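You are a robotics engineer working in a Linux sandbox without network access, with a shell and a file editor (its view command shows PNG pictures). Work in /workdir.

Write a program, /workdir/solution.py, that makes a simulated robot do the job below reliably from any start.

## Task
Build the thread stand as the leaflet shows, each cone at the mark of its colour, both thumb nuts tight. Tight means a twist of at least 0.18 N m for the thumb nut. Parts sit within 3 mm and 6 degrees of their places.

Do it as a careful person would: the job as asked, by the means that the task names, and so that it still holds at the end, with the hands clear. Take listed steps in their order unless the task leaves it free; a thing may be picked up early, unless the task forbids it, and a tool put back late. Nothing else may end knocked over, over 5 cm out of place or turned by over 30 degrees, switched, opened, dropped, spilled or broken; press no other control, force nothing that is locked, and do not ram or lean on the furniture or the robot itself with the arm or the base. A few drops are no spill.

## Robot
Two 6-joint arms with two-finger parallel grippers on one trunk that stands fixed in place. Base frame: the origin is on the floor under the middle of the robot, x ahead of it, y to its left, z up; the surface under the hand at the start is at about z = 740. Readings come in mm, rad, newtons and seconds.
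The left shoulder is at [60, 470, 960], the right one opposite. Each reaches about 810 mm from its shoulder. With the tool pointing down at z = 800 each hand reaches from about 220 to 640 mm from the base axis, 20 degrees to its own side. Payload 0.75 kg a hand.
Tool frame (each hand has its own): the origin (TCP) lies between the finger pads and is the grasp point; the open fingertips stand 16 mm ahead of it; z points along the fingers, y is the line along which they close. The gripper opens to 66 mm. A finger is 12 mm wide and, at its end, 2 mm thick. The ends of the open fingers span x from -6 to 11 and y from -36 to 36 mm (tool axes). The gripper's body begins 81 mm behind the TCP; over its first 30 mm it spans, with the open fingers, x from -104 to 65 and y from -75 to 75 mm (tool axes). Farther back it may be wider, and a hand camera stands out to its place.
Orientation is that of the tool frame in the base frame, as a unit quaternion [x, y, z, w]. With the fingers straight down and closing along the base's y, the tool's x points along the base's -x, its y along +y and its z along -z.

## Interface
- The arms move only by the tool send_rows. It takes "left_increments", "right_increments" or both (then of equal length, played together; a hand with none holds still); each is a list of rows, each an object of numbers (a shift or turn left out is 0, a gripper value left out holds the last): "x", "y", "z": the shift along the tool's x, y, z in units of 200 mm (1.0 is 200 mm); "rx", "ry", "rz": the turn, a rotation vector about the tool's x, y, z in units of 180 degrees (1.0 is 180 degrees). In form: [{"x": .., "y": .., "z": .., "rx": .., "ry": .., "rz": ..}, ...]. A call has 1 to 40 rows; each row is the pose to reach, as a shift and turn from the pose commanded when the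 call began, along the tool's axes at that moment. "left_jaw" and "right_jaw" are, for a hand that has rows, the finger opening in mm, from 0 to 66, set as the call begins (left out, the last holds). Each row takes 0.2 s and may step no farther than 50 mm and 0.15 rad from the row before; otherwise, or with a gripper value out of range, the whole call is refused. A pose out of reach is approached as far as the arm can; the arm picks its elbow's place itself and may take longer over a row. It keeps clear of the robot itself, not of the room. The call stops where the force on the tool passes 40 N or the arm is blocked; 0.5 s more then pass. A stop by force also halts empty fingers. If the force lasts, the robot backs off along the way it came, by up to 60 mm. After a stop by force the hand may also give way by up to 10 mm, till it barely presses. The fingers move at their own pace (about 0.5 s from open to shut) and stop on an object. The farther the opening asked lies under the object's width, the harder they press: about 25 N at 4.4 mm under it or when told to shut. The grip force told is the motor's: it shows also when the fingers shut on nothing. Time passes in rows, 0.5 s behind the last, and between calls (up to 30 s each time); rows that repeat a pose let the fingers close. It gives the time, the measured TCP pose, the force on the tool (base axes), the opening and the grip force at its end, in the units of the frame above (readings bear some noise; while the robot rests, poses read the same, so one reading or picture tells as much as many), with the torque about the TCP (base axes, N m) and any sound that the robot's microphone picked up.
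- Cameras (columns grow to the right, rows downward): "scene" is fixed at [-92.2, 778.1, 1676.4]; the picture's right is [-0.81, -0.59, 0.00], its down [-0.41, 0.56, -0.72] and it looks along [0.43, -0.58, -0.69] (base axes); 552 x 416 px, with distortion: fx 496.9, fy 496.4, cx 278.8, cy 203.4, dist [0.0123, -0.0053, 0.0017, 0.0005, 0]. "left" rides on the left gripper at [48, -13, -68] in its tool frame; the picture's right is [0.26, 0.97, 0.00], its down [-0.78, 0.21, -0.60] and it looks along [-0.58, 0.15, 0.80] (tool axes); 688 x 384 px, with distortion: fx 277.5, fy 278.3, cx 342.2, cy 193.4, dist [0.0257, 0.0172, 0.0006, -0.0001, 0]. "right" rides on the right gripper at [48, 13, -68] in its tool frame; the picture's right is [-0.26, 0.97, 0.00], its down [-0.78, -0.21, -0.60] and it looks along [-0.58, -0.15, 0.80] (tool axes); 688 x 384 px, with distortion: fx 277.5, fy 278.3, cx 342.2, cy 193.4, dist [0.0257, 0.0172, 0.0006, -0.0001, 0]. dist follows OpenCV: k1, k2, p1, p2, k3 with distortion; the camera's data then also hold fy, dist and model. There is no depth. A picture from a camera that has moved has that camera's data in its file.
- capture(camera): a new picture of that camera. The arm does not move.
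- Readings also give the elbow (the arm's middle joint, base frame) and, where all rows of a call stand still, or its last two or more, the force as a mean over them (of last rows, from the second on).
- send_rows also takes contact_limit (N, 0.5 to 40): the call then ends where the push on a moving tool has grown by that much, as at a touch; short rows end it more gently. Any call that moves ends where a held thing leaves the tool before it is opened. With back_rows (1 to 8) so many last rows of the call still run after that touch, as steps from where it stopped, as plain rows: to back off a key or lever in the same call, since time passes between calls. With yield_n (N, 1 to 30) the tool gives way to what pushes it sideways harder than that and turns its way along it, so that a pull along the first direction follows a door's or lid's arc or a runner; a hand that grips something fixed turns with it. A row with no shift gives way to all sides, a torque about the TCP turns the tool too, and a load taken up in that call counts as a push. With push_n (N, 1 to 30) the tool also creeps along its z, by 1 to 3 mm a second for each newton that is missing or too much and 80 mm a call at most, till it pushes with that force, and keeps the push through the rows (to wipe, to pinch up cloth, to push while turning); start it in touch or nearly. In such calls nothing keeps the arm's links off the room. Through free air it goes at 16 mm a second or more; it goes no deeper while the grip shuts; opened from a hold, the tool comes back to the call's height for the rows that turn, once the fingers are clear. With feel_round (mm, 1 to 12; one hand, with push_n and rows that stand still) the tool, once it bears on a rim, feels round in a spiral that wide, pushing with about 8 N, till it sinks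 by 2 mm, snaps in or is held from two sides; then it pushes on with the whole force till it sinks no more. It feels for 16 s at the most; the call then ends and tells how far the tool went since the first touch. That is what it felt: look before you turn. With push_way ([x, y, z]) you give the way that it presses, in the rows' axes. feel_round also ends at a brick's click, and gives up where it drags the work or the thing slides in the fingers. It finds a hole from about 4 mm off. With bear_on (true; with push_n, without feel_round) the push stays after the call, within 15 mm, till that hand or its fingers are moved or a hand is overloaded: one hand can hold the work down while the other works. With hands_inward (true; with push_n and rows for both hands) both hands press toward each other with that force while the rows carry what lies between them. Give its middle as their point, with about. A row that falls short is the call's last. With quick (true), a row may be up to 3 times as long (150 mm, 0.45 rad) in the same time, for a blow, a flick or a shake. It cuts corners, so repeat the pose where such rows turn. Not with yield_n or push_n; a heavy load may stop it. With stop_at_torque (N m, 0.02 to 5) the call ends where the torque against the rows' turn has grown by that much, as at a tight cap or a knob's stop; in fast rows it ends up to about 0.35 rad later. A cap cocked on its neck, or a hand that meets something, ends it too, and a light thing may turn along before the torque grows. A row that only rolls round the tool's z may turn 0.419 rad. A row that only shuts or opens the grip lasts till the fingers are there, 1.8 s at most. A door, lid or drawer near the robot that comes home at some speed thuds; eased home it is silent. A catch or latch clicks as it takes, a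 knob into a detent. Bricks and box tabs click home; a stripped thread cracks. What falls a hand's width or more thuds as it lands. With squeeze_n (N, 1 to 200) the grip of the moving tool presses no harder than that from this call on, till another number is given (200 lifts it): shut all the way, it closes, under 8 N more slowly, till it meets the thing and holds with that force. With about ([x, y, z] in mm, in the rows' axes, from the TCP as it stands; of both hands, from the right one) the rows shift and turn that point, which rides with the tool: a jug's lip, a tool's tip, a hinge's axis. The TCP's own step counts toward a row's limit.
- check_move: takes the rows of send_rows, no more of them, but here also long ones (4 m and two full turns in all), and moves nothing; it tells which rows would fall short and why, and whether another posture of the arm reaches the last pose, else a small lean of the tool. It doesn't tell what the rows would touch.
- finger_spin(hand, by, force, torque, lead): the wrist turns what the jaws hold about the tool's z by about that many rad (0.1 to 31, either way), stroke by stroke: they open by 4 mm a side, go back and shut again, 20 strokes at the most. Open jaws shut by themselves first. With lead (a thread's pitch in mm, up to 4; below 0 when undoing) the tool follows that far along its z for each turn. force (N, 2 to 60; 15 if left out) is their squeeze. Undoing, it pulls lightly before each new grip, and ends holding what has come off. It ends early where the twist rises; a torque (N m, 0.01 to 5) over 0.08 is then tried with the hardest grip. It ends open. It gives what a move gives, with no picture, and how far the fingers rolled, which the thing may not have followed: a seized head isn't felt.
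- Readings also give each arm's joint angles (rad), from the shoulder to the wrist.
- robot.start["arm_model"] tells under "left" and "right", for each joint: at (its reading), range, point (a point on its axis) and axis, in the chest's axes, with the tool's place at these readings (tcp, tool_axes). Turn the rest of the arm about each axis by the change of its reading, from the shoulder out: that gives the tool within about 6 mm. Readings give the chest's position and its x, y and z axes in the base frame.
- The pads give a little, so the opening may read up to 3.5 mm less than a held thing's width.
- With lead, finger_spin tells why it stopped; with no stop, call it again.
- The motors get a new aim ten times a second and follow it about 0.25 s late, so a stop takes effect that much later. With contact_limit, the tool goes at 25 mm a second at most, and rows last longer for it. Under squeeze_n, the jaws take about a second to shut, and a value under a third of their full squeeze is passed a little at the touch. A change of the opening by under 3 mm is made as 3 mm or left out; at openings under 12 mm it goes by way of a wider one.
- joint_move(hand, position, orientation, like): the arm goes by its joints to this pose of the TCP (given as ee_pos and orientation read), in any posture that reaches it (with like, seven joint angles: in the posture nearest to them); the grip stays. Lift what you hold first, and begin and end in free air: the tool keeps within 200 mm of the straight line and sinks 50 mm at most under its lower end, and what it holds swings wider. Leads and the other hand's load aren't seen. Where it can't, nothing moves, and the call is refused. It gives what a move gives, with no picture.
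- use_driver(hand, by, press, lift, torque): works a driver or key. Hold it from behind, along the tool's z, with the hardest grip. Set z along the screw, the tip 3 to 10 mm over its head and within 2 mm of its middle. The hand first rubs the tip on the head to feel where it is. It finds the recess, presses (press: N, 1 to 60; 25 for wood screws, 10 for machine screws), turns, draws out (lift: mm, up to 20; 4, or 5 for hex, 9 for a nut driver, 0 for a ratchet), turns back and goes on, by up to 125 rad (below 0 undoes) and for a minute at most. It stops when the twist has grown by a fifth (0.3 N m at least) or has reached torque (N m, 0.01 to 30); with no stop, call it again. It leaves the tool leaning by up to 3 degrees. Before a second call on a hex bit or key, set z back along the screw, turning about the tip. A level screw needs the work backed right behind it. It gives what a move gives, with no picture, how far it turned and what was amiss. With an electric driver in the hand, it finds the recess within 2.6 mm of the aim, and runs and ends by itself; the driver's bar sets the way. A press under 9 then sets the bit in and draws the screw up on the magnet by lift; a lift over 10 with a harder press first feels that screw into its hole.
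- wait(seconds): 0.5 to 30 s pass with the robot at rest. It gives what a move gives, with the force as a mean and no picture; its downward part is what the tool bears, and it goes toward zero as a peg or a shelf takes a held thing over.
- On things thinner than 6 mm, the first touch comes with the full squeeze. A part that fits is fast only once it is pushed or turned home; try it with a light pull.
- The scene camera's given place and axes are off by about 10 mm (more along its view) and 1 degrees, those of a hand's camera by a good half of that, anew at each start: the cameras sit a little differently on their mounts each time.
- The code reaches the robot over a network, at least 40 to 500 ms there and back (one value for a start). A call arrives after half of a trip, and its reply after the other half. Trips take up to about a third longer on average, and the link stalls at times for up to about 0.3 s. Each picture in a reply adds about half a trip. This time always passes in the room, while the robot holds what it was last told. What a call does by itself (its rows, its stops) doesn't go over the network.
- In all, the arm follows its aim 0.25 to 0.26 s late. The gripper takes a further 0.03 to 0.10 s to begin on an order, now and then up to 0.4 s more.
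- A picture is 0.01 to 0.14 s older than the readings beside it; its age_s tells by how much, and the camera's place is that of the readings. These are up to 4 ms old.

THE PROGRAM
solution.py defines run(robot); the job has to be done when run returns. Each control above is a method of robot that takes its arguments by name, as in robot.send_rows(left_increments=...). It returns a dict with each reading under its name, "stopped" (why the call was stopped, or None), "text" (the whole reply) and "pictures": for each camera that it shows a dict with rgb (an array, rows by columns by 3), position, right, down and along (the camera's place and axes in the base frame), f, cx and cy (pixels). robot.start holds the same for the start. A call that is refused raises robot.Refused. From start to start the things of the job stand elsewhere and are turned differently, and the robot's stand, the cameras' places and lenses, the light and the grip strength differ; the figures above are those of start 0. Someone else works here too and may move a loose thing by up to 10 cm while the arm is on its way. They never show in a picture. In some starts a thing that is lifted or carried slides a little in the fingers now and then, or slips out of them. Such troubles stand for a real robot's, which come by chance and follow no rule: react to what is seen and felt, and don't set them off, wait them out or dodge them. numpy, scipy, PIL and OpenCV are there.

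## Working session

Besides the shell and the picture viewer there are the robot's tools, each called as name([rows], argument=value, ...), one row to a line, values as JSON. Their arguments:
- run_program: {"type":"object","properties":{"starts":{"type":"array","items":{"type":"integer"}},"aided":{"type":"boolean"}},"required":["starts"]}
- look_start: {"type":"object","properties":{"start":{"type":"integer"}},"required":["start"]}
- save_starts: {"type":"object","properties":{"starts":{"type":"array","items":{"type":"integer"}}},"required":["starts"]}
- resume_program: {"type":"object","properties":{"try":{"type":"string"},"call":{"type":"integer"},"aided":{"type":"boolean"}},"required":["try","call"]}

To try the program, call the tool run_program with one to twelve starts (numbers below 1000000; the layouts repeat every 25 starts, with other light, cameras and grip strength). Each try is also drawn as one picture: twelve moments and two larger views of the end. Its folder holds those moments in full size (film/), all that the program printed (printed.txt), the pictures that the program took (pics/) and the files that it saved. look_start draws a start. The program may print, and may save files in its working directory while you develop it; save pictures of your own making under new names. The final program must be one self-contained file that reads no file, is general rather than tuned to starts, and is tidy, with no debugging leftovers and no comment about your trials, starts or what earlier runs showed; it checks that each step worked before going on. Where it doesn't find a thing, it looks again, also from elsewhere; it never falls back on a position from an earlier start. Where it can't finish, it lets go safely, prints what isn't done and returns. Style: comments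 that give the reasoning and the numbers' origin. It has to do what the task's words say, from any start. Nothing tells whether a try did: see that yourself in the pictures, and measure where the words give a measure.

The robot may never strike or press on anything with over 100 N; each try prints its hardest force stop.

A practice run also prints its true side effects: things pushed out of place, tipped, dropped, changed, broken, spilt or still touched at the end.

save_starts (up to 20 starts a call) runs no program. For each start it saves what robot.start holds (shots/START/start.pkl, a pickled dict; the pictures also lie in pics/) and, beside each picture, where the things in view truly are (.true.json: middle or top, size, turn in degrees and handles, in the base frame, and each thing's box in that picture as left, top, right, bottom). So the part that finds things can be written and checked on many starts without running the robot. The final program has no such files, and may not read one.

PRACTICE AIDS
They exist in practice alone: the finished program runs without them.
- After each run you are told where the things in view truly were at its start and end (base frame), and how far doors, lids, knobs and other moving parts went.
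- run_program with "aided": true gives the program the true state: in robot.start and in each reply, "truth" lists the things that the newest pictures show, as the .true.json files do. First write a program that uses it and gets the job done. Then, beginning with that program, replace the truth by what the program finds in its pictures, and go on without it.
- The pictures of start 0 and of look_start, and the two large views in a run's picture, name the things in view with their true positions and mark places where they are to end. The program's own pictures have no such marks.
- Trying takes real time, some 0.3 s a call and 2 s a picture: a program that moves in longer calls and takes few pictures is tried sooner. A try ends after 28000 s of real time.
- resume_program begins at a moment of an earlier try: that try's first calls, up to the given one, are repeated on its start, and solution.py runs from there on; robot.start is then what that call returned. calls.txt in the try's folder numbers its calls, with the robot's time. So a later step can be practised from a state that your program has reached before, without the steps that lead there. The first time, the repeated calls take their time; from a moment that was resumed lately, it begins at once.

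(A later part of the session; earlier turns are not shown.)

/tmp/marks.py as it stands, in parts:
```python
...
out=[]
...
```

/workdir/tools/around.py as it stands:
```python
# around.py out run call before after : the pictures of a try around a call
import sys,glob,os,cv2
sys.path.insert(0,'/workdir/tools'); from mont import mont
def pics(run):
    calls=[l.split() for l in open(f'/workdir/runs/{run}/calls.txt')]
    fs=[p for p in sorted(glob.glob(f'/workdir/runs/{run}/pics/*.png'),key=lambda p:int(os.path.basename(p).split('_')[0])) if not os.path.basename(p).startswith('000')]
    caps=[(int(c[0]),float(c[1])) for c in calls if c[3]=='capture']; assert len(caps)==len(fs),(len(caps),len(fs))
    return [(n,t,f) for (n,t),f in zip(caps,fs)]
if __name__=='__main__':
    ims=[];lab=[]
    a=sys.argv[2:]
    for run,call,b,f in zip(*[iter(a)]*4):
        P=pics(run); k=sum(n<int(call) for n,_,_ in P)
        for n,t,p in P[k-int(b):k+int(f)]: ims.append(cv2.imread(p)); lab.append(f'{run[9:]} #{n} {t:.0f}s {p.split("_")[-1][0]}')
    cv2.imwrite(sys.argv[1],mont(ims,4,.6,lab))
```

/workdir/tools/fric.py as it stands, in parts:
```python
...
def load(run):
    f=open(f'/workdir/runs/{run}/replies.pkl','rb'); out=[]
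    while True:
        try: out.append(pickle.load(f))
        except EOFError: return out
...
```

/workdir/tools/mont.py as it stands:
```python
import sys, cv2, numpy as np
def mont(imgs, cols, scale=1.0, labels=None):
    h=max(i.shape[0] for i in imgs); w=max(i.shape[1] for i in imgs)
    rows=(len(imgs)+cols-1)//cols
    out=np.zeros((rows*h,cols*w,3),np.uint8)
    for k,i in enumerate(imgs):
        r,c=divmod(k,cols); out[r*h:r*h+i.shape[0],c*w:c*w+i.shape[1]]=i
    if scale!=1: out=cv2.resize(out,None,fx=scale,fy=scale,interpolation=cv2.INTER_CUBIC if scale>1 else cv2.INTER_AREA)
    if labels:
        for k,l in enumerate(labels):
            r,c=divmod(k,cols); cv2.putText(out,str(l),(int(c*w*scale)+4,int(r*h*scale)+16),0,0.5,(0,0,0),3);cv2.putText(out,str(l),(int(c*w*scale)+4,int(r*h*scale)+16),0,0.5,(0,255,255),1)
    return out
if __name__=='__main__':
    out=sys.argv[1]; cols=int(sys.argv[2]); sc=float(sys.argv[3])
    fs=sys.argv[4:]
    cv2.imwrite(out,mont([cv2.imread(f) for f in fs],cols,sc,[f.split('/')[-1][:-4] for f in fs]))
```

run_program(starts=[70,71,72,73,74,77,78,79,80,81,82,83])

```text
start 70: the program ran to its end; ended at 1518 s after 905 calls; force stops 0; side effects: none; picture: runs/034_start70/film.png
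truly, at the start (base frame, mm): thread stand foot middle [426.0, 58.0, 797.0], turned -91.0 degrees; square post middle [550.0, 253.0, 866.0], turned -90.0 degrees; square post middle [610.0, 253.0, 866.0], turned -90.0 degrees; cone dish middle [320.0, -268.0, 750.0], turned -135.0 degrees; cone holder middle [566.0, 172.0, 757.0], turned -152.0 degrees; binding thread cone middle [605.0, 356.0, 824.0], turned -57.0 degrees; cone dish middle [476.0, -238.0, 750.0], turned -85.0 degrees; cone holder middle [596.0, -69.0, 757.0], turned -11.0 degrees; binding thread cone middle [286.0, 364.0, 824.0], turned 38.0 degrees; cone dish middle [629.0, -224.0, 750.0], turned -91.0 degrees; cone holder middle [596.0, 47.0, 757.0], turned 10.0 degrees; binding thread cone middle [446.0, 353.0, 824.0], turned 16.0 degrees; thread guide bar middle [296.0, 44.0, 758.0], turned -88.0 degrees; thumb nut middle [530.0, 16.0, 749.0], turned -145.0 degrees; thumb nut middle [577.0, -118.0, 749.0], turned -15.0 degrees; bar rest middle [296.0, 44.0, 747.0], turned -88.0 degrees
truly, at the end (base frame, mm): thread stand foot middle [426.0, 58.0, 797.0], turned -91.0 degrees; square post middle [421.0, -129.0, 874.0], turned -94.0 degrees; square post middle [430.0, 245.0, 874.0], turned -94.0 degrees; cone dish middle [423.0, -52.0, 766.0], turned 129.0 degrees; binding thread cone middle [428.0, 169.0, 843.0], turned -28.0 degrees; cone dish middle [428.0, 168.0, 766.0], turned -71.0 degrees; binding thread cone middle [425.0, 58.0, 843.0], turned 21.0 degrees; cone dish middle [425.0, 58.0, 766.0], turned -48.0 degrees; binding thread cone middle [423.0, -53.0, 843.0], turned 0.0 degrees; thread guide bar middle [426.0, 58.0, 975.0], turned -91.0 degrees; thumb nut middle [430.0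, 245.0, 988.0], turned 140.0 degrees; thumb nut middle [421.0, -129.0, 988.0], turned -111.0 degrees; chain divider middle [370.0, -390.0, 755.0], turned -85.0 degrees; knurled nut middle [320.0, 565.0, 750.0], turned -90.0 degrees; chain divider middle [430.0, -390.0, 755.0], turned -88.0 degrees; chain divider middle [490.0, -390.0, 755.0], turned -98.0 degrees
Setback: the dish has been moved
The thread stand is built and both thumb nuts are tight.

start 71: the program ran to its end; ended at 1595 s after 911 calls; force stops 0; side effects: none; picture: runs/034_start71/film.png
truly, at the start (base frame, mm): thread stand foot middle [432.0, 112.0, 797.0], turned -90.0 degrees; square post middle [536.0, 285.0, 866.0], turned -90.0 degrees; square post middle [596.0, 285.0, 866.0], turned -90.0 degrees; cone dish middle [309.0, -185.0, 750.0], turned -1.0 degrees; cone holder middle [584.0, 54.0, 757.0], turned -117.0 degrees; binding thread cone middle [615.0, 400.0, 824.0], turned -107.0 degrees; cone dish middle [510.0, -194.0, 750.0], turned 68.0 degrees; cone holder middle [266.0, 285.0, 757.0], turned -53.0 degrees; binding thread cone middle [306.0, 413.0, 824.0], turned 176.0 degrees; cone dish middle [677.0, -190.0, 750.0], turned 113.0 degrees; cone holder middle [592.0, 177.0, 757.0], turned -58.0 degrees; binding thread cone middle [449.0, 395.0, 824.0], turned -76.0 degrees; thread guide bar middle [320.0, 118.0, 758.0], turned -90.0 degrees; thumb nut middle [599.0, -16.0, 749.0], turned 47.0 degrees; thumb nut middle [542.0, -75.0, 749.0], turned -64.0 degrees; bar rest middle [320.0, 118.0, 747.0], turned -90.0 degrees
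truly, at the end (base frame, mm): thread stand foot middle [432.0, 112.0, 797.0], turned -90.0 degrees; square post middle [431.0, -74.0, 874.0], turned 177.0 degrees; square post middle [433.0, 299.0, 874.0], turned -92.0 degrees; cone dish middle [432.0, 112.0, 766.0], turned 104.0 degrees; binding thread cone middle [433.0, 223.0, 843.0], turned -93.0 degrees; cone dish middle [433.0, 223.0, 766.0], turned -21.0 degrees; binding thread cone middle [432.0, 111.0, 843.0], turned 149.0 degrees; cone dish middle [431.0, 3.0, 766.0], turned 142.0 degrees; binding thread cone middle [433.0, 3.0, 843.0], turned -118.0 degrees; thread guide bar middle [432.0, 112.0, 975.0], turned -90.0 degrees; thumb nut middle [431.0, -74.0, 988.0], turned -34.0 degrees; thumb nut middle [433.0, 299.0, 988.0], turned -29.0 degrees; chain divider middle [370.0, -340.0, 755.0], turned -85.0 degrees; knurled nut middle [320.0, 615.0, 750.0], turned -90.0 degrees; chain divider middle [430.0, -340.0, 755.0], turned -88.0 degrees; toothed pulley middle [320.0, 695.0, 750.0], turned -90.0 degrees
The thread stand is built and both thumb nuts are tight.

start 72: the program ran to its end; ended at 1758 s after 1116 calls; force stops 0; side effects: none; picture: runs/034_start72/film.png
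truly, at the start (base frame, mm): thread stand foot middle [427.0, 25.0, 797.0], turned -91.0 degrees; square post middle [536.0, 167.0, 866.0], turned -85.0 degrees; square post middle [596.0, 173.0, 866.0], turned -85.0 degrees; cone dish middle [345.0, -273.0, 750.0], turned -89.0 degrees; cone holder middle [567.0, 303.0, 757.0], turned 160.0 degrees; binding thread cone middle [708.0, 310.0, 824.0], turned -172.0 degrees; cone dish middle [474.0, -263.0, 750.0], turned -85.0 degrees; cone holder middle [599.0, 81.0, 757.0], turned -2.0 degrees; binding thread cone middle [300.0, 308.0, 824.0], turned 99.0 degrees; cone dish middle [633.0, -290.0, 750.0], turned -101.0 degrees; cone holder middle [524.0, -4.0, 757.0], turned -109.0 degrees; binding thread cone middle [464.0, 311.0, 824.0], turned 5.0 degrees; thread guide bar middle [292.0, 24.0, 758.0], turned -90.0 degrees; thumb nut middle [600.0, -49.0, 749.0], turned -80.0 degrees; thumb nut middle [547.0, -139.0, 749.0], turned 21.0 degrees; spacer sleeve middle [320.0, 675.0, 752.0], turned -90.0 degrees
truly, at the end (base frame, mm): thread stand foot middle [427.0, 25.0, 797.0], turned -91.0 degrees; square post middle [425.0, -162.0, 875.0], turned -93.0 degrees; square post middle [428.0, 211.0, 874.0], turned -93.0 degrees; cone dish middle [427.0, 134.0, 766.0], turned 106.0 degrees; binding thread cone middle [429.0, 135.0, 843.0], turned -157.0 degrees; cone dish middle [426.0, -85.0, 766.0], turned -175.0 degrees; binding thread cone middle [428.0, 23.0, 843.0], turned 83.0 degrees; cone dish middle [426.0, 24.0, 766.0], turned -57.0 degrees; binding thread cone middle [427.0, -86.0, 843.0], turned 110.0 degrees; thread guide bar middle [428.0, 24.0, 975.0], turned -90.0 degrees; thumb nut middle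 [425.0, -162.0, 988.0], turned -80.0 degrees; thumb nut middle [429.0, 211.0, 988.0], turned 118.0 degrees; chain divider middle [370.0, -440.0, 755.0], turned -85.0 degrees; knurled nut middle [320.0, 515.0, 750.0], turned -90.0 degrees; toothed pulley middle [320.0, 595.0, 750.0], turned -90.0 degrees; spacer sleeve middle [320.0, 675.0, 752.0], turned -90.0 degrees
Setback: the left camera does not show the foot
Setback: the dish does not go on
The thread stand is built and both thumb nuts are tight.

start 73: the program ran to its end; ended at 1830 s after 983 calls; force stops 0; side effects: none; picture: runs/034_start73/film.png
truly, at the start (base frame, mm): thread stand foot middle [436.0, 123.0, 797.0], turned -94.0 degrees; square post middle [550.0, 303.0, 866.0], turned -90.0 degrees; square post middle [610.0, 303.0, 866.0], turned -90.0 degrees; cone dish middle [323.0, -189.0, 750.0], turned -83.0 degrees; cone holder middle [556.0, 217.0, 757.0], turned 141.0 degrees; binding thread cone middle [648.0, 412.0, 824.0], turned -82.0 degrees; cone dish middle [466.0, -159.0, 750.0], turned -89.0 degrees; cone holder middle [588.0, 113.0, 757.0], turned 87.0 degrees; binding thread cone middle [295.0, 471.0, 824.0], turned 23.0 degrees; cone dish middle [624.0, -196.0, 750.0], turned 0.0 degrees; cone holder middle [549.0, -19.0, 757.0], turned -169.0 degrees; binding thread cone middle [430.0, 408.0, 824.0], turned 78.0 degrees; thread guide bar middle [286.0, 103.0, 758.0], turned -90.0 degrees; thumb nut middle [551.0, 47.0, 749.0], turned -96.0 degrees; thumb nut middle [614.0, 16.0, 749.0], turned -90.0 degrees; toothed pulley middle [320.0, 695.0, 750.0], turned -90.0 degrees
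truly, at the end (base frame, mm): thread stand foot middle [436.0, 123.0, 797.0], turned -94.0 degrees; square post middle [423.0, -63.0, 874.0], turned 174.0 degrees; square post middle [449.0, 310.0, 874.0], turned -96.0 degrees; cone dish middle [444.0, 233.0, 766.0], turned 18.0 degrees; binding thread cone middle [443.0, 232.0, 843.0], turned -65.0 degrees; cone dish middle [435.0, 123.0, 766.0], turned 162.0 degrees; binding thread cone middle [435.0, 123.0, 843.0], turned -26.0 degrees; cone dish middle [428.0, 14.0, 766.0], turned 26.0 degrees; binding thread cone middle [429.0, 12.0, 843.0], turned 44.0 degrees; thread guide bar middle [436.0, 123.0, 975.0], turned -94.0 degrees; thumb nut middle [449.0, 310.0, 988.0], turned 2.0 degrees; thumb nut middle [423.0, -63.0, 988.0], turned -146.0 degrees; chain divider middle [370.0, -340.0, 755.0], turned -85.0 degrees; knurled nut middle [320.0, 615.0, 750.0], turned -90.0 degrees; chain divider middle [430.0, -340.0, 755.0], turned -88.0 degrees; scrap tray middle [445.0, 553.0, 755.0], turned -90.0 degrees
Setback: the holder has been moved
The thread stand is built and both thumb nuts are tight.

start 74: the program ran to its end; ended at 1806 s after 1005 calls; force stops 0; side effects: none; picture: runs/034_start74/film.png
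truly, at the start (base frame, mm): thread stand foot middle [447.0, 165.0, 797.0], turned -90.0 degrees; square post middle [546.0, 344.0, 866.0], turned -83.0 degrees; square post middle [605.0, 351.0, 866.0], turned -83.0 degrees; cone dish middle [319.0, -135.0, 750.0], turned 0.0 degrees; cone holder middle [590.0, 268.0, 757.0], turned 127.0 degrees; binding thread cone middle [663.0, 460.0, 824.0], turned -70.0 degrees; cone dish middle [463.0, -137.0, 750.0], turned -95.0 degrees; cone holder middle [539.0, 209.0, 757.0], turned -177.0 degrees; binding thread cone middle [335.0, 456.0, 824.0], turned -41.0 degrees; cone dish middle [677.0, -130.0, 750.0], turned 16.0 degrees; cone holder middle [558.0, 106.0, 757.0], turned 133.0 degrees; binding thread cone middle [466.0, 452.0, 824.0], turned 10.0 degrees; thread guide bar middle [310.0, 136.0, 758.0], turned -81.0 degrees; thumb nut middle [554.0, 43.0, 749.0], turned -99.0 degrees; thumb nut middle [586.0, -18.0, 749.0], turned 158.0 degrees; toothed pulley middle [320.0, 745.0, 750.0], turned -90.0 degrees
truly, at the end (base frame, mm): thread stand foot middle [447.0, 165.0, 797.0], turned -90.0 degrees; square post middle [448.0, -22.0, 874.0], turned 177.0 degrees; square post middle [447.0, 352.0, 874.0], turned -92.0 degrees; cone dish middle [447.0, 55.0, 766.0], turned 8.0 degrees; binding thread cone middle [447.0, 275.0, 843.0], turned -55.0 degrees; cone dish middle [447.0, 275.0, 766.0], turned 100.0 degrees; binding thread cone middle [448.0, 164.0, 843.0], turned -71.0 degrees; cone dish middle [447.0, 165.0, 766.0], turned -164.0 degrees; binding thread cone middle [449.0, 54.0, 843.0], turned -35.0 degrees; thread guide bar middle [448.0, 165.0, 975.0], turned -90.0 degrees; thumb nut middle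 [447.0, 352.0, 988.0], turned -139.0 degrees; thumb nut middle [448.0, -22.0, 988.0], turned 52.0 degrees; chain divider middle [370.0, -290.0, 755.0], turned -85.0 degrees; knurled nut middle [320.0, 665.0, 750.0], turned -90.0 degrees; chain divider middle [430.0, -290.0, 755.0], turned -88.0 degrees; toothed pulley middle [320.0, 745.0, 750.0], turned -90.0 degrees
Setback: the dish has been moved
Setback: the left arm fell short: stopped in row 7 (left hand): the held thing left the tool; the commanded pose is now the measured one
The thread stand is built and both thumb nuts are tight.

start 77: the program ran to its end; ended at 1686 s after 954 calls; force stops 0; side effects: none; picture: runs/034_start77/film.png
truly, at the start (base frame, mm): thread stand foot middle [435.0, 118.0, 797.0], turned -88.0 degrees; square post middle [550.0, 303.0, 866.0], turned -90.0 degrees; square post middle [610.0, 303.0, 866.0], turned -90.0 degrees; cone dish middle [300.0, -193.0, 750.0], turned 140.0 degrees; cone holder middle [550.0, 183.0, 757.0], turned 167.0 degrees; binding thread cone middle [654.0, 403.0, 824.0], turned 17.0 degrees; cone dish middle [484.0, -193.0, 750.0], turned 95.0 degrees; cone holder middle [610.0, 148.0, 757.0], turned 177.0 degrees; binding thread cone middle [315.0, 416.0, 824.0], turned 66.0 degrees; cone dish middle [699.0, -199.0, 750.0], turned -127.0 degrees; cone holder middle [538.0, 2.0, 757.0], turned 35.0 degrees; binding thread cone middle [485.0, 419.0, 824.0], turned 17.0 degrees; thread guide bar middle [305.0, 117.0, 758.0], turned -93.0 degrees; thumb nut middle [569.0, 80.0, 749.0], turned 41.0 degrees; thumb nut middle [562.0, -56.0, 749.0], turned -143.0 degrees; toothed pulley middle [320.0, 695.0, 750.0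], turned -90.0 degrees
truly, at the end (base frame, mm): thread stand foot middle [435.0, 118.0, 797.0], turned -88.0 degrees; square post middle [441.0, -69.0, 874.0], turned 179.0 degrees; square post middle [429.0, 305.0, 874.0], turned -91.0 degrees; binding thread cone middle [433.0, 228.0, 843.0], turned 35.0 degrees; binding thread cone middle [436.0, 118.0, 843.0], turned 37.0 degrees; cone dish middle [439.0, 8.0, 766.0], turned -111.0 degrees; binding thread cone middle [439.0, 8.0, 843.0], turned -28.0 degrees; thread guide bar middle [436.0, 118.0, 975.0], turned -88.0 degrees; thumb nut middle [429.0, 305.0, 988.0], turned -162.0 degrees; thumb nut middle [441.0, -69.0, 988.0], turned 133.0 degrees; chain divider middle [370.0, -340.0, 755.0], turned -85.0 degrees; knurled nut middle [320.0, 615.0, 750.0], turned -90.0 degrees; chain divider middle [430.0, -340.0, 755.0], turned -88.0 degrees; toothed pulley middle [320.0, 695.0, 750.0], turned -90.0 degrees; scrap tray middle [445.0, 553.0, 755.0], turned -90.0 degrees; chain divider middle [490.0, -340.0, 755.0], turned -98.0 degrees
Setback: the dish has been moved
Setback: the left arm fell short: out of reach
The thread stand is built and both thumb nuts are tight.

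start 78: the program ran to its end; ended at 1862 s after 963 calls; force stops 0; side effects: none; picture: runs/034_start78/film.png
truly, at the start (base frame, mm): thread stand foot middle [426.0, 158.0, 797.0], turned -91.0 degrees; square post middle [549.0, 356.0, 866.0], turned -86.0 degrees; square post middle [609.0, 360.0, 866.0], turned -86.0 degrees; cone dish middle [319.0, -122.0, 750.0], turned -2.0 degrees; cone holder middle [555.0, 284.0, 757.0], turned -61.0 degrees; binding thread cone middle [616.0, 466.0, 824.0], turned -58.0 degrees; cone dish middle [485.0, -137.0, 750.0], turned -88.0 degrees; cone holder middle [562.0, 200.0, 757.0], turned -84.0 degrees; binding thread cone middle [290.0, 504.0, 824.0], turned 36.0 degrees; cone dish middle [647.0, -124.0, 750.0], turned -90.0 degrees; cone holder middle [571.0, 141.0, 757.0], turned 91.0 degrees; binding thread cone middle [477.0, 460.0, 824.0], turned -1.0 degrees; thread guide bar middle [302.0, 191.0, 758.0], turned -95.0 degrees; thumb nut middle [565.0, 48.0, 749.0], turned 66.0 degrees; thumb nut middle [560.0, -40.0, 749.0], turned 76.0 degrees; chain divider middle [370.0, -290.0, 755.0], turned -85.0 degrees
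truly, at the end (base frame, mm): thread stand foot middle [426.0, 158.0, 797.0], turned -91.0 degrees; square post middle [422.0, -29.0, 874.0], turned 176.0 degrees; square post middle [430.0, 345.0, 874.0], turned -94.0 degrees; cone dish middle [429.0, 268.0, 766.0], turned -168.0 degrees; binding thread cone middle [429.0, 269.0, 843.0], turned -49.0 degrees; cone dish middle [426.0, 159.0, 766.0], turned -23.0 degrees; binding thread cone middle [425.0, 159.0, 843.0], turned -24.0 degrees; cone dish middle [423.0, 49.0, 766.0], turned -61.0 degrees; binding thread cone middle [425.0, 47.0, 843.0], turned -47.0 degrees; thread guide bar middle [426.0, 158.0, 975.0], turned -91.0 degrees; thumb nut middle [430.0, 345.0, 988.0], turned 69.0 degrees; thumb nut middle [422.0, -29.0, 988.0], turned 31.0 degrees; chain divider middle [370.0, -290.0, 755.0], turned -85.0 degrees; knurled nut middle [320.0, 665.0, 750.0], turned -90.0 degrees; chain divider middle [430.0, -290.0, 755.0], turned -88.0 degrees; toothed pulley middle [320.0, 745.0, 750.0], turned -90.0 degrees
The thread stand is built and both thumb nuts are tight.

start 79: the program ran to its end; ended at 1648 s after 969 calls; force stops 0; side effects: none; picture: runs/034_start79/film.png
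truly, at the start (base frame, mm): thread stand foot middle [426.0, 68.0, 797.0], turned -91.0 degrees; square post middle [527.0, 237.0, 866.0], turned -92.0 degrees; square post middle [587.0, 236.0, 866.0], turned -92.0 degrees; cone dish middle [325.0, -241.0, 750.0], turned 1.0 degrees; cone holder middle [555.0, 329.0, 757.0], turned 66.0 degrees; binding thread cone middle [665.0, 356.0, 824.0], turned 129.0 degrees; cone dish middle [478.0, -241.0, 750.0], turned 135.0 degrees; cone holder middle [555.0, 93.0, 757.0], turned -48.0 degrees; binding thread cone middle [296.0, 429.0, 824.0], turned 46.0 degrees; cone dish middle [651.0, -236.0, 750.0], turned 10.0 degrees; cone holder middle [590.0, -6.0, 757.0], turned -89.0 degrees; binding thread cone middle [429.0, 370.0, 824.0], turned 6.0 degrees; thread guide bar middle [294.0, 48.0, 758.0], turned -91.0 degrees; thumb nut middle [529.0, -71.0, 749.0], turned 161.0 degrees; thumb nut middle [578.0, -122.0, 749.0], turned 9.0 degrees; toothed pulley middle [320.0, 645.0, 750.0], turned -90.0 degrees
truly, at the end (base frame, mm): thread stand foot middle [426.0, 68.0, 797.0], turned -91.0 degrees; square post middle [422.0, -119.0, 874.0], turned 176.0 degrees; square post middle [430.0, 255.0, 874.0], turned -94.0 degrees; cone dish middle [424.0, -43.0, 766.0], turned -120.0 degrees; binding thread cone middle [429.0, 178.0, 843.0], turned 116.0 degrees; cone dish middle [428.0, 178.0, 766.0], turned 165.0 degrees; binding thread cone middle [425.0, 67.0, 843.0], turned 16.0 degrees; cone dish middle [426.0, 68.0, 766.0], turned 39.0 degrees; binding thread cone middle [423.0, -41.0, 843.0], turned -58.0 degrees; thread guide bar middle [425.0, 69.0, 975.0], turned -91.0 degrees; thumb nut middle [430.0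, 255.0, 988.0], turned -140.0 degrees; thumb nut middle [422.0, -119.0, 988.0], turned 24.0 degrees; chain divider middle [370.0, -390.0, 755.0], turned -85.0 degrees; knurled nut middle [320.0, 565.0, 750.0], turned -90.0 degrees; toothed pulley middle [320.0, 645.0, 750.0], turned -90.0 degrees; chain divider middle [430.0, -390.0, 755.0], turned -88.0 degrees
Setback: the holder has been moved
The thread stand is built and both thumb nuts are tight.

start 80: the program ran to its end; ended at 2011 s after 1033 calls; force stops 0; side effects: none; picture: runs/034_start80/film.png
truly, at the start (base frame, mm): thread stand foot middle [444.0, 114.0, 797.0], turned -87.0 degrees; square post middle [550.0, 303.0, 866.0], turned -90.0 degrees; square post middle [610.0, 303.0, 866.0], turned -90.0 degrees; cone dish middle [324.0, -192.0, 750.0], turned -91.0 degrees; cone holder middle [574.0, 250.0, 757.0], turned -87.0 degrees; binding thread cone middle [688.0, 415.0, 824.0], turned -15.0 degrees; cone dish middle [469.0, -165.0, 750.0], turned -92.0 degrees; cone holder middle [548.0, 113.0, 757.0], turned 85.0 degrees; binding thread cone middle [307.0, 387.0, 824.0], turned -83.0 degrees; cone dish middle [616.0, -199.0, 750.0], turned -77.0 degrees; cone holder middle [607.0, 134.0, 757.0], turned -69.0 degrees; binding thread cone middle [447.0, 416.0, 824.0], turned 101.0 degrees; thread guide bar middle [323.0, 116.0, 758.0], turned -91.0 degrees; thumb nut middle [552.0, 38.0, 749.0], turned -98.0 degrees; thumb nut middle [607.0, 35.0, 749.0], turned 29.0 degrees; toothed pulley middle [320.0, 695.0, 750.0], turned -90.0 degrees
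truly, at the end (base frame, mm): thread stand foot middle [444.0, 114.0, 797.0], turned -87.0 degrees; square post middle [454.0, -72.0, 875.0], turned -180.0 degrees; square post middle [434.0, 301.0, 875.0], turned -89.0 degrees; cone dish middle [443.0, 115.0, 766.0], turned 2.0 degrees; binding thread cone middle [439.0, 223.0, 843.0], turned 3.0 degrees; cone dish middle [437.0, 224.0, 766.0], turned 26.0 degrees; binding thread cone middle [444.0, 113.0, 843.0], turned -109.0 degrees; cone dish middle [450.0, 4.0, 766.0], turned -58.0 degrees; binding thread cone middle [451.0, 5.0, 843.0], turned 56.0 degrees; thread guide bar middle [444.0, 114.0, 975.0], turned -87.0 degrees; thumb nut middle [435.0, 301.0, 988.0], turned -64.0 degrees; thumb nut middle [455.0, -72.0, 989.0], turned 9.0 degrees; chain divider middle [370.0, -340.0, 755.0], turned -85.0 degrees; knurled nut middle [320.0, 615.0, 750.0], turned -90.0 degrees; toothed pulley middle [320.0, 695.0, 750.0], turned -90.0 degrees; chain divider middle [430.0, -340.0, 755.0], turned -88.0 degrees
The thread stand is built and both thumb nuts are tight.

start 81: the program ran to its end; ended at 1606 s after 925 calls; force stops 0; side effects: none; picture: runs/034_start81/film.png
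truly, at the start (base frame, mm): thread stand foot middle [423.0, 106.0, 797.0], turned -90.0 degrees; square post middle [548.0, 285.0, 866.0], turned -83.0 degrees; square post middle [608.0, 293.0, 866.0], turned -83.0 degrees; cone dish middle [327.0, -178.0, 750.0], turned -101.0 degrees; cone holder middle [523.0, 175.0, 757.0], turned -22.0 degrees; binding thread cone middle [672.0, 408.0, 824.0], turned -58.0 degrees; cone dish middle [475.0, -174.0, 750.0], turned -90.0 degrees; cone holder middle [565.0, 12.0, 757.0], turned -95.0 degrees; binding thread cone middle [309.0, 437.0, 824.0], turned -17.0 degrees; cone dish middle [659.0, -254.0, 750.0], turned -103.0 degrees; cone holder middle [605.0, 111.0, 757.0], turned -99.0 degrees; binding thread cone middle [473.0, 401.0, 824.0], turned 118.0 degrees; thread guide bar middle [310.0, 135.0, 758.0], turned -82.0 degrees; thumb nut middle [540.0, -88.0, 749.0], turned -161.0 degrees; thumb nut middle [604.0, -81.0, 749.0], turned -35.0 degrees; toothed pulley middle [320.0, 695.0, 750.0], turned -90.0 degrees
truly, at the end (base frame, mm): thread stand foot middle [423.0, 106.0, 797.0], turned -90.0 degrees; square post middle [423.0, -81.0, 874.0], turned 177.0 degrees; square post middle [422.0, 293.0, 874.0], turned -93.0 degrees; cone dish middle [423.0, -4.0, 766.0], turned 64.0 degrees; binding thread cone middle [423.0, 216.0, 843.0], turned -44.0 degrees; cone dish middle [422.0, 216.0, 766.0], turned -14.0 degrees; binding thread cone middle [423.0, 105.0, 843.0], turned -62.0 degrees; cone dish middle [423.0, 106.0, 766.0], turned -28.0 degrees; binding thread cone middle [425.0, -5.0, 843.0], turned 89.0 degrees; thread guide bar middle [424.0, 106.0, 975.0], turned -90.0 degrees; thumb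 nut middle [422.0, 293.0, 988.0], turned -126.0 degrees; thumb nut middle [423.0, -81.0, 988.0], turned -180.0 degrees; chain divider middle [370.0, -340.0, 755.0], turned -85.0 degrees; knurled nut middle [320.0, 615.0, 750.0], turned -90.0 degrees; chain divider middle [430.0, -340.0, 755.0], turned -88.0 degrees; toothed pulley middle [320.0, 695.0, 750.0], turned -90.0 degrees
The thread stand is built and both thumb nuts are tight.

start 82: the program ran to its end; ended at 1946 s after 980 calls; force stops 0; side effects: none; picture: runs/034_start82/film.png
truly, at the start (base frame, mm): thread stand foot middle [450.0, 168.0, 797.0], turned -90.0 degrees; square post middle [550.0, 353.0, 866.0], turned -90.0 degrees; square post middle [610.0, 353.0, 866.0], turned -90.0 degrees; cone dish middle [324.0, -135.0, 750.0], turned 85.0 degrees; cone holder middle [605.0, 119.0, 757.0], turned 155.0 degrees; binding thread cone middle [592.0, 457.0, 824.0], turned -107.0 degrees; cone dish middle [471.0, -149.0, 750.0], turned -88.0 degrees; cone holder middle [597.0, 206.0, 757.0], turned -7.0 degrees; binding thread cone middle [316.0, 460.0, 824.0], turned 70.0 degrees; cone dish middle [638.0, -141.0, 750.0], turned -96.0 degrees; binding thread cone middle [445.0, 462.0, 824.0], turned 7.0 degrees; thread guide bar middle [338.0, 167.0, 758.0], turned -88.0 degrees; thumb nut middle [554.0, 67.0, 749.0], turned 2.0 degrees; thumb nut middle [567.0, 13.0, 749.0], turned -120.0 degrees; toothed pulley middle [320.0, 745.0, 750.0], turned -90.0 degrees; knurled nut middle [320.0, 665.0, 750.0], turned -90.0 degrees
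truly, at the end (base frame, mm): thread stand foot middle [450.0, 168.0, 797.0], turned -90.0 degrees; square post middle [450.0, -19.0, 874.0], turned 177.0 degrees; square post middle [450.0, 355.0, 875.0], turned -92.0 degrees; cone dish middle [450.0, 278.0, 766.0], turned -50.0 degrees; binding thread cone middle [451.0, 279.0, 843.0], turned -92.0 degrees; binding thread cone middle [451.0, 167.0, 843.0], turned 24.0 degrees; binding thread cone middle [451.0, 57.0, 843.0], turned -38.0 degrees; thread guide bar middle [450.0, 168.0, 975.0], turned -90.0 degrees; thumb nut middle [450.0, -19.0, 988.0], turned -149.0 degrees; chain divider middle [370.0, -290.0, 755.0], turned -85.0 degrees; knurled nut middle [320.0, 665.0, 750.0], turned -90.0 degrees; chain divider middle [430.0, -290.0, 755.0], turned -88.0 degrees; toothed pulley middle [320.0, 745.0, 750.0], turned -90.0 degrees; scrap tray middle [445.0, 603.0, 755.0], turned -90.0 degrees; chain divider middle [490.0, -290.0, 755.0], turned -98.0 degrees; crossbar middle [550.0, -397.0, 747.0], turned -87.0 degrees
The thread stand is built and both thumb nuts are tight.

start 83: the program ran to its end; ended at 1782 s after 883 calls; force stops 0; side effects: none; picture: runs/034_start83/film.png
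truly, at the start (base frame, mm): thread stand foot middle [442.0, 63.0, 797.0], turned -91.0 degrees; square post middle [545.0, 254.0, 866.0], turned -95.0 degrees; square post middle [605.0, 249.0, 866.0], turned -95.0 degrees; cone dish middle [375.0, -239.0, 750.0], turned 29.0 degrees; cone holder middle [555.0, 168.0, 757.0], turned 164.0 degrees; binding thread cone middle [620.0, 355.0, 824.0], turned -86.0 degrees; cone dish middle [532.0, -221.0, 750.0], turned -95.0 degrees; cone holder middle [559.0, 64.0, 757.0], turned 35.0 degrees; binding thread cone middle [316.0, 354.0, 824.0], turned 117.0 degrees; cone dish middle [698.0, -255.0, 750.0], turned 48.0 degrees; cone holder middle [555.0, -8.0, 757.0], turned 170.0 degrees; binding thread cone middle [487.0, 367.0, 824.0], turned 5.0 degrees; thread guide bar middle [317.0, 59.0, 758.0], turned -95.0 degrees; thumb nut middle [561.0, -72.0, 749.0], turned 173.0 degrees; thumb nut middle [543.0, -122.0, 749.0], turned -71.0 degrees; toothed pulley middle [320.0, 645.0, 750.0], turned -90.0 degrees
truly, at the end (base frame, mm): thread stand foot middle [442.0, 63.0, 797.0], turned -91.0 degrees; square post middle [438.0, -124.0, 875.0], turned -94.0 degrees; square post middle [446.0, 250.0, 875.0], turned -94.0 degrees; cone dish middle [445.0, 172.0, 766.0], turned 132.0 degrees; binding thread cone middle [446.0, 173.0, 843.0], turned -57.0 degrees; cone dish middle [439.0, -47.0, 766.0], turned -124.0 degrees; binding thread cone middle [443.0, 62.0, 843.0], turned 86.0 degrees; cone dish middle [442.0, 63.0, 766.0], turned 93.0 degrees; binding thread cone middle [441.0, -48.0, 843.0], turned -25.0 degrees; thread guide bar middle [442.0, 63.0, 975.0], turned -91.0 degrees; thumb nut middle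 [438.0, -124.0, 988.0], turned 131.0 degrees; thumb nut middle [446.0, 250.0, 988.0], turned -116.0 degrees; chain divider middle [370.0, -390.0, 755.0], turned -85.0 degrees; knurled nut middle [320.0, 565.0, 750.0], turned -90.0 degrees; chain divider middle [430.0, -390.0, 755.0], turned -88.0 degrees; scrap tray middle [445.0, 503.0, 755.0], turned -90.0 degrees
The thread stand is built and both thumb nuts are tight.
```

```bash
cd /workdir && export OMP_NUM_THREADS=1; python - <<'E'
import sys; sys.path.insert(0,'tools')
from marks import *
from around import pics
F={70:(426,58,-91),71:(432,112,-90),72:(427,25,-91),73:(436,123,-94),74:(447,165,-90),77:(435,118,-88),78:(426,158,-91),79:(426,68,-91),80:(444,114,-87),81:(423,106,-90),82:(450,168,-90),83:(442,63,-91)}
def best2(run,foot,lo,hi):
    x,y,a=foot; a=np.radians(a+90); R=np.array([[np.cos(a),-np.sin(a),0],[np.sin(a),np.cos(a),0],[0,0,1]])
    P=np.array([(u,v,z) for v in(110,0,-110) for u,z in((-58,9),(-23,70))])@R.T+(x,y,740)
    fs=[p[2] for p in pics(run)]; out=[]
    for f in fs[int(len(fs)*lo):int(len(fs)*hi)]:
        c=json.load(open(f[:-3]+'json')); Q=(P-c['position'])@np.array([c['right'],c['down'],c['along']]).T; uv=Q[:,:2]/Q[:,2:]*c['f']+(c['cx'],c['cy'])
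        ok=(Q[:,2]>30)&(uv[:,0]>20)&(uv[:,0]<668)&(uv[:,1]>10)&(uv[:,1]<np.where((uv[:,0]>250)&(uv[:,0]<440),330,135)); ray=(c['position']-P[2])/np.linalg.norm(c['position']-P[2])
        out.append((ok.sum()+8*min((-ray@R[:,0]),.4),f))
    return max(out)[1]
ims=[];lab=[]
for s,foot in F.items():
    f=best2(f'034_start{s}',foot,.66,1); ims.append(cv2.imread(f)); lab.append(f'{s} '+os.path.basename(f))
cv2.imwrite('v/m1.png',mont(ims,3,.8,lab))
E
for s in 74 77; do grep -n -v -E "send_rows$|capture$" runs/034_start$s/calls.txt | head -12; done; ls runs/034_start82/film
```

```text
1:1 0.8 s joint_move
3:3 6.2 s joint_move
270:270 539.7 s joint_move
1:1 0.8 s joint_move
3:3 5.5 s joint_move
380:380 730.4 s joint_move
00_0s.png
01_74s.png
02_111s.png
03_186s.png
04_302s.png
05_465s.png
06_661s.png
07_910s.png
08_1125s.png
09_1390s.png
10_1624s.png
11_1946s.png
```

View /workdir/v/m1.png

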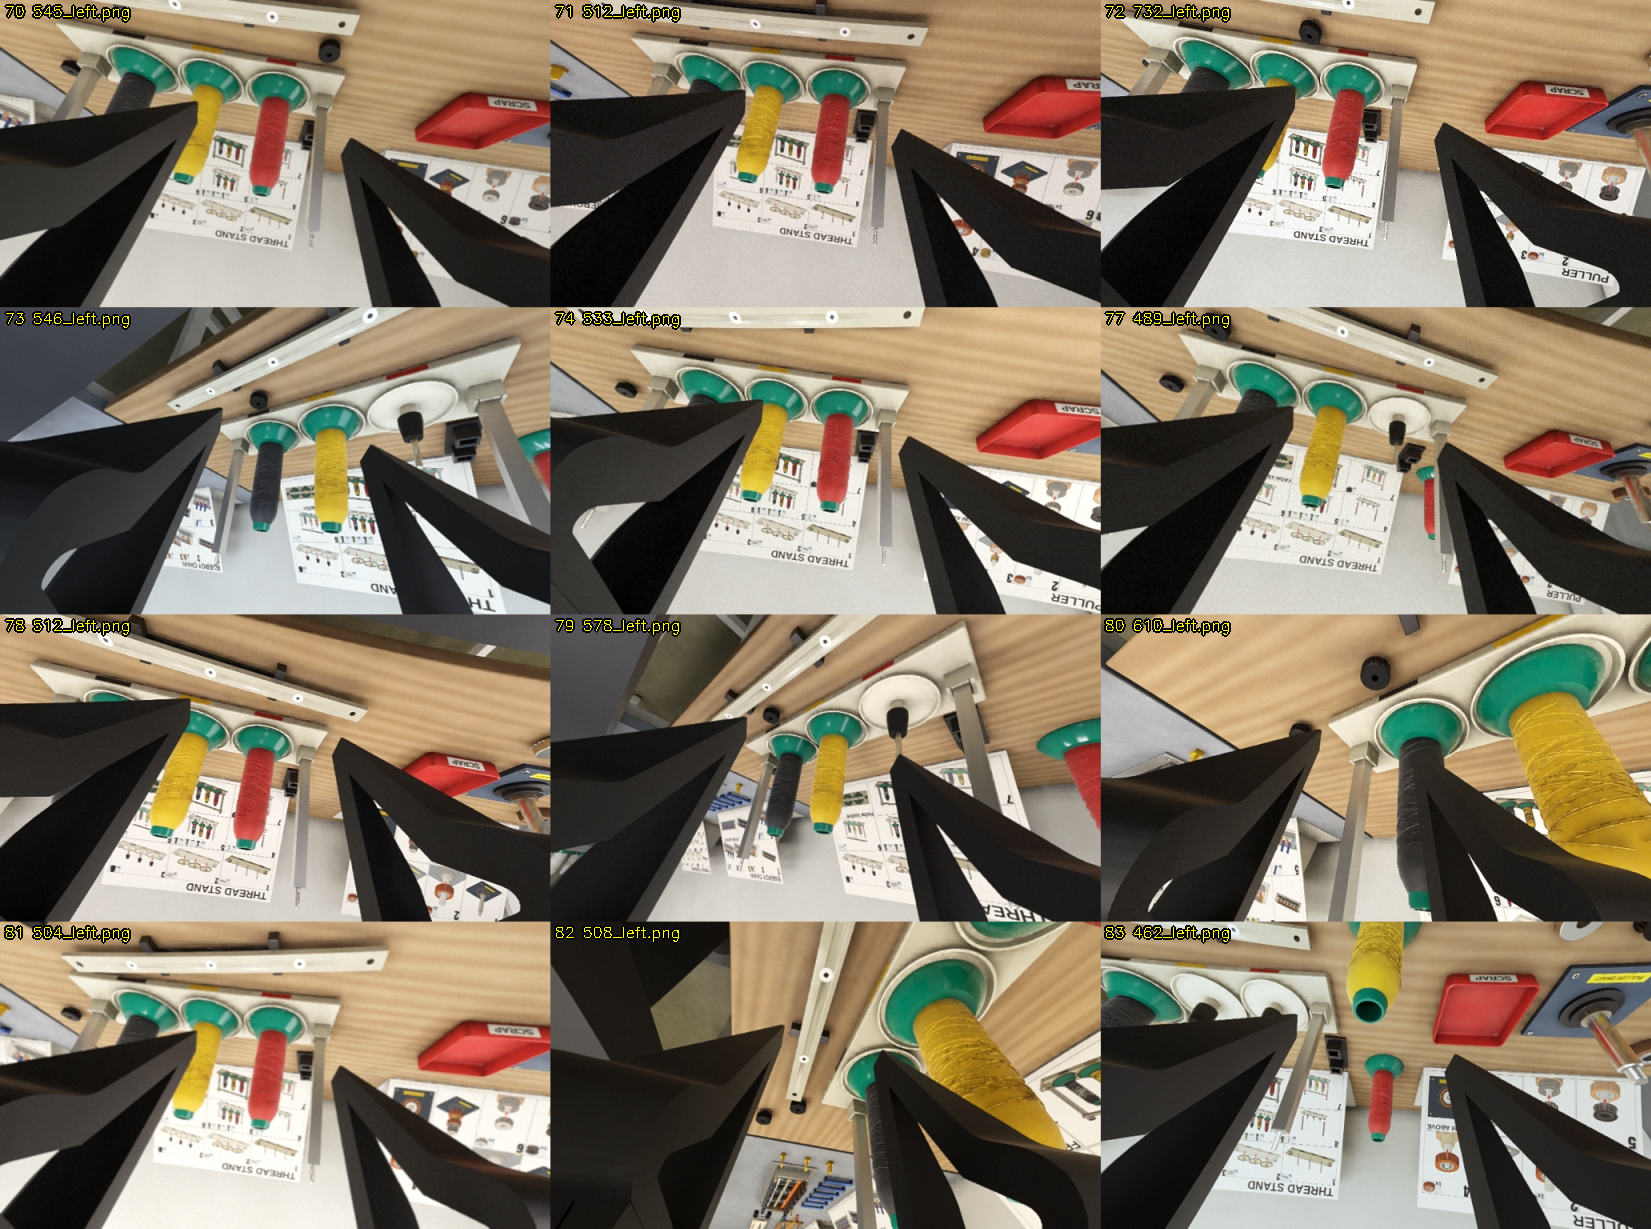

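View /workdir/runs/034_start82/film.png

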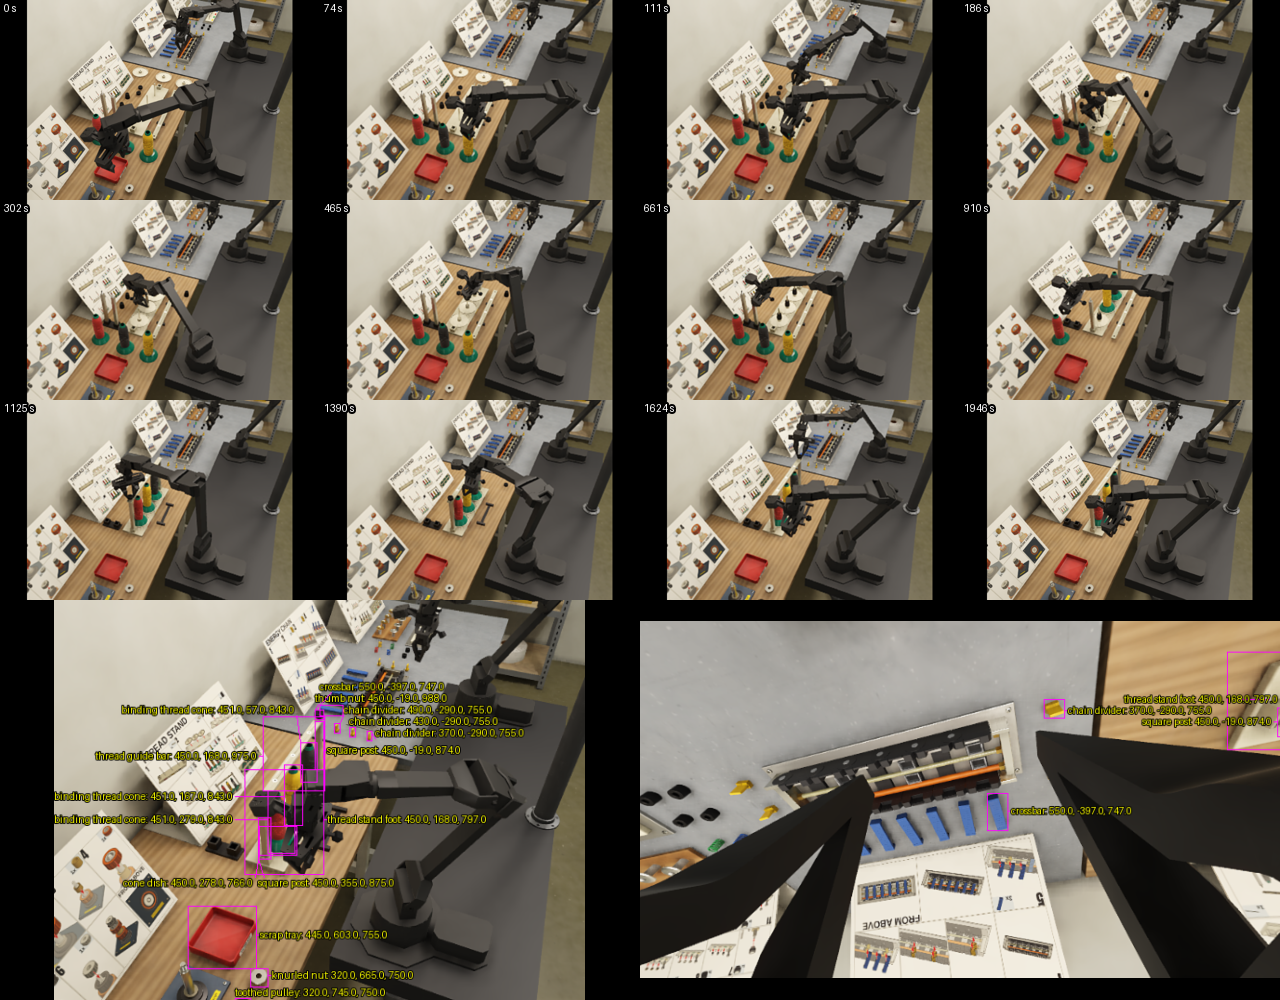

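```bash
cd /workdir && export OMP_NUM_THREADS=1; python - <<'E'
import sys,cv2,os; sys.path.insert(0,'tools')
from mont import mont
from around import pics
ims=[];lab=[]
def add(s,p): ims.append(cv2.imread(p[2])); lab.append(f'{s} #{p[0]} {p[1]:.0f}s')
P=pics('034_start82'); add(82,P[0]); add(82,[p for p in P if 'left' in p[2]][-1]); add(82,P[-1])
P=pics('034_start83'); add(83,P[0]); add(83,[p for p in P if 'left' in p[2]][-1]); add(83,P[-1])
cv2.imwrite('v/m1.png',mont(ims,3,.8,lab))
E
python tools/around.py v/m2.png 034_start74 270 2 6 034_start77 380 2 2
```

```text
(no output)
```

View /workdir/v/m1.png

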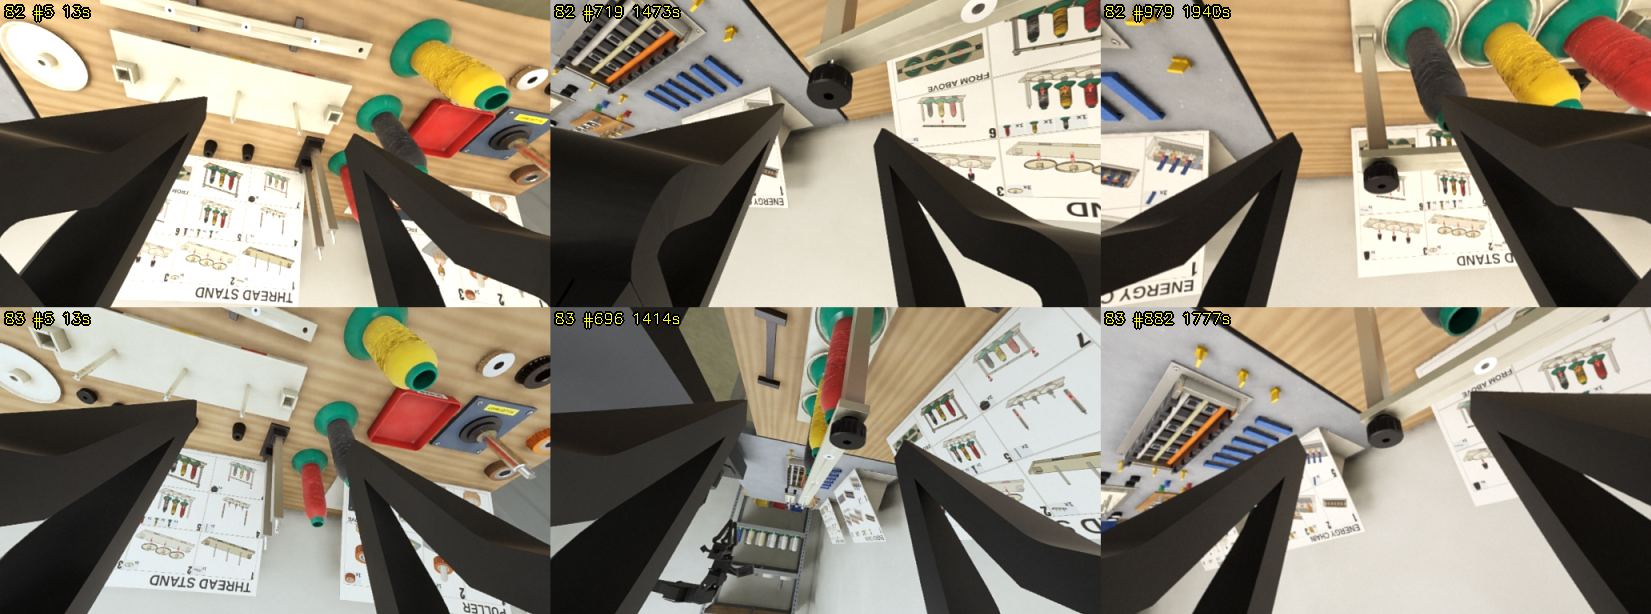

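View /workdir/v/m2.png

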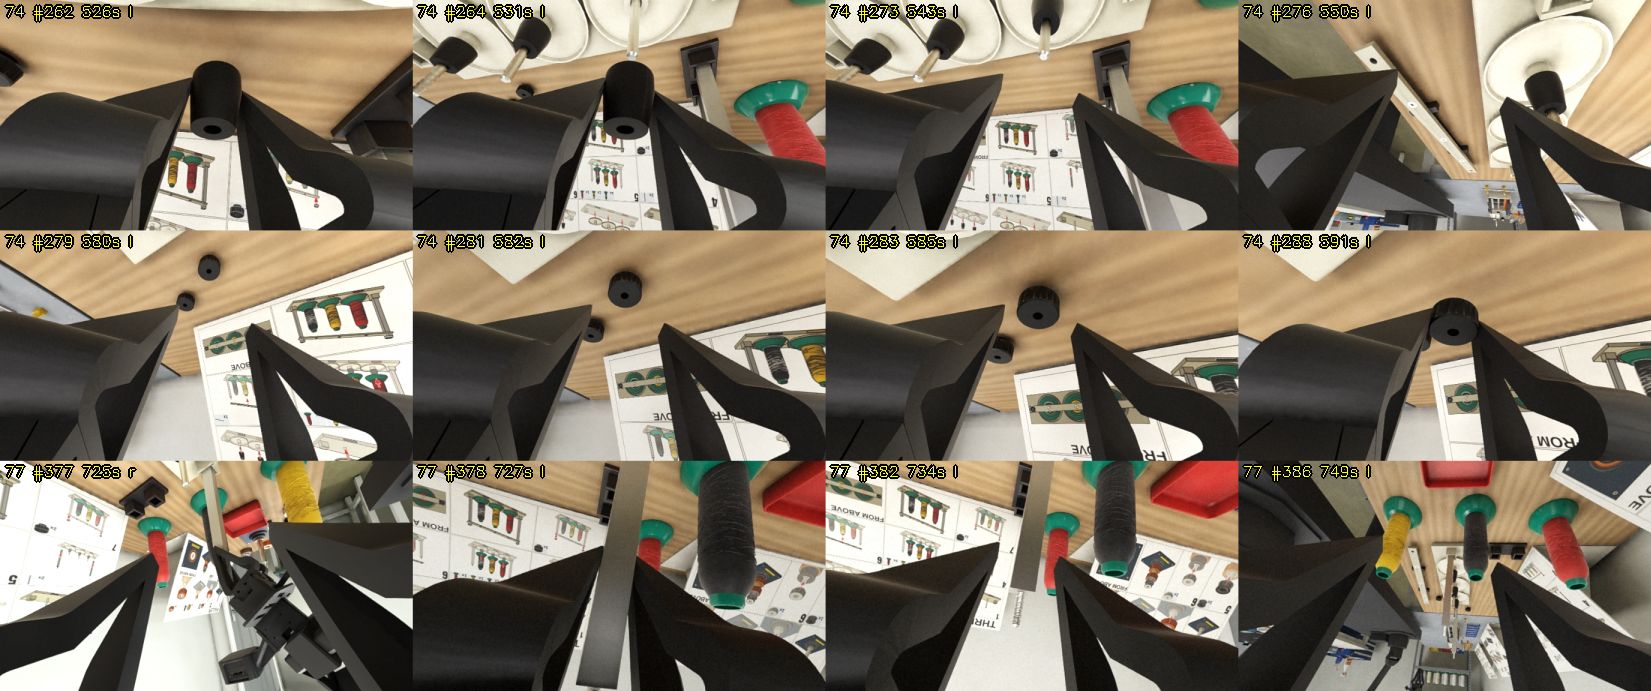

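```bash
cd /workdir && export OMP_NUM_THREADS=1; python - <<'E'
import sys,cv2,os,json,numpy as np; sys.path.insert(0,'tools')
from mont import mont
from around import pics
P=pics('034_start82'); ims=[];lab=[]
near=[]
for n,t,f in P:
    if not 540<n<720: continue
    c=json.load(open(f[:-3]+'json')); Q=np.array([c['right'],c['down'],c['along']])@(np.array([450,355,988.])-c['position'])
    if 40<Q[2]<260 and abs(Q[0]/Q[2])<1.1 and abs(Q[1]/Q[2])<.7: near.append((n,t,f,Q))
print([n[0] for n in near])
sel=[near[k] for k in (len(near)//2,-4,-3,-2,-1)]
for n,t,f,Q in sel: ims.append(cv2.imread(f)); lab.append(f'82 #{n} {t:.0f}s')
ims.append(cv2.imread(P[-1][2])); lab.append('82 right nut, end')
cv2.imwrite('v/m1.png',mont(ims,3,.8,lab))
E
```

```text
[544, 561, 577, 593, 609, 625, 641, 658, 667]
```

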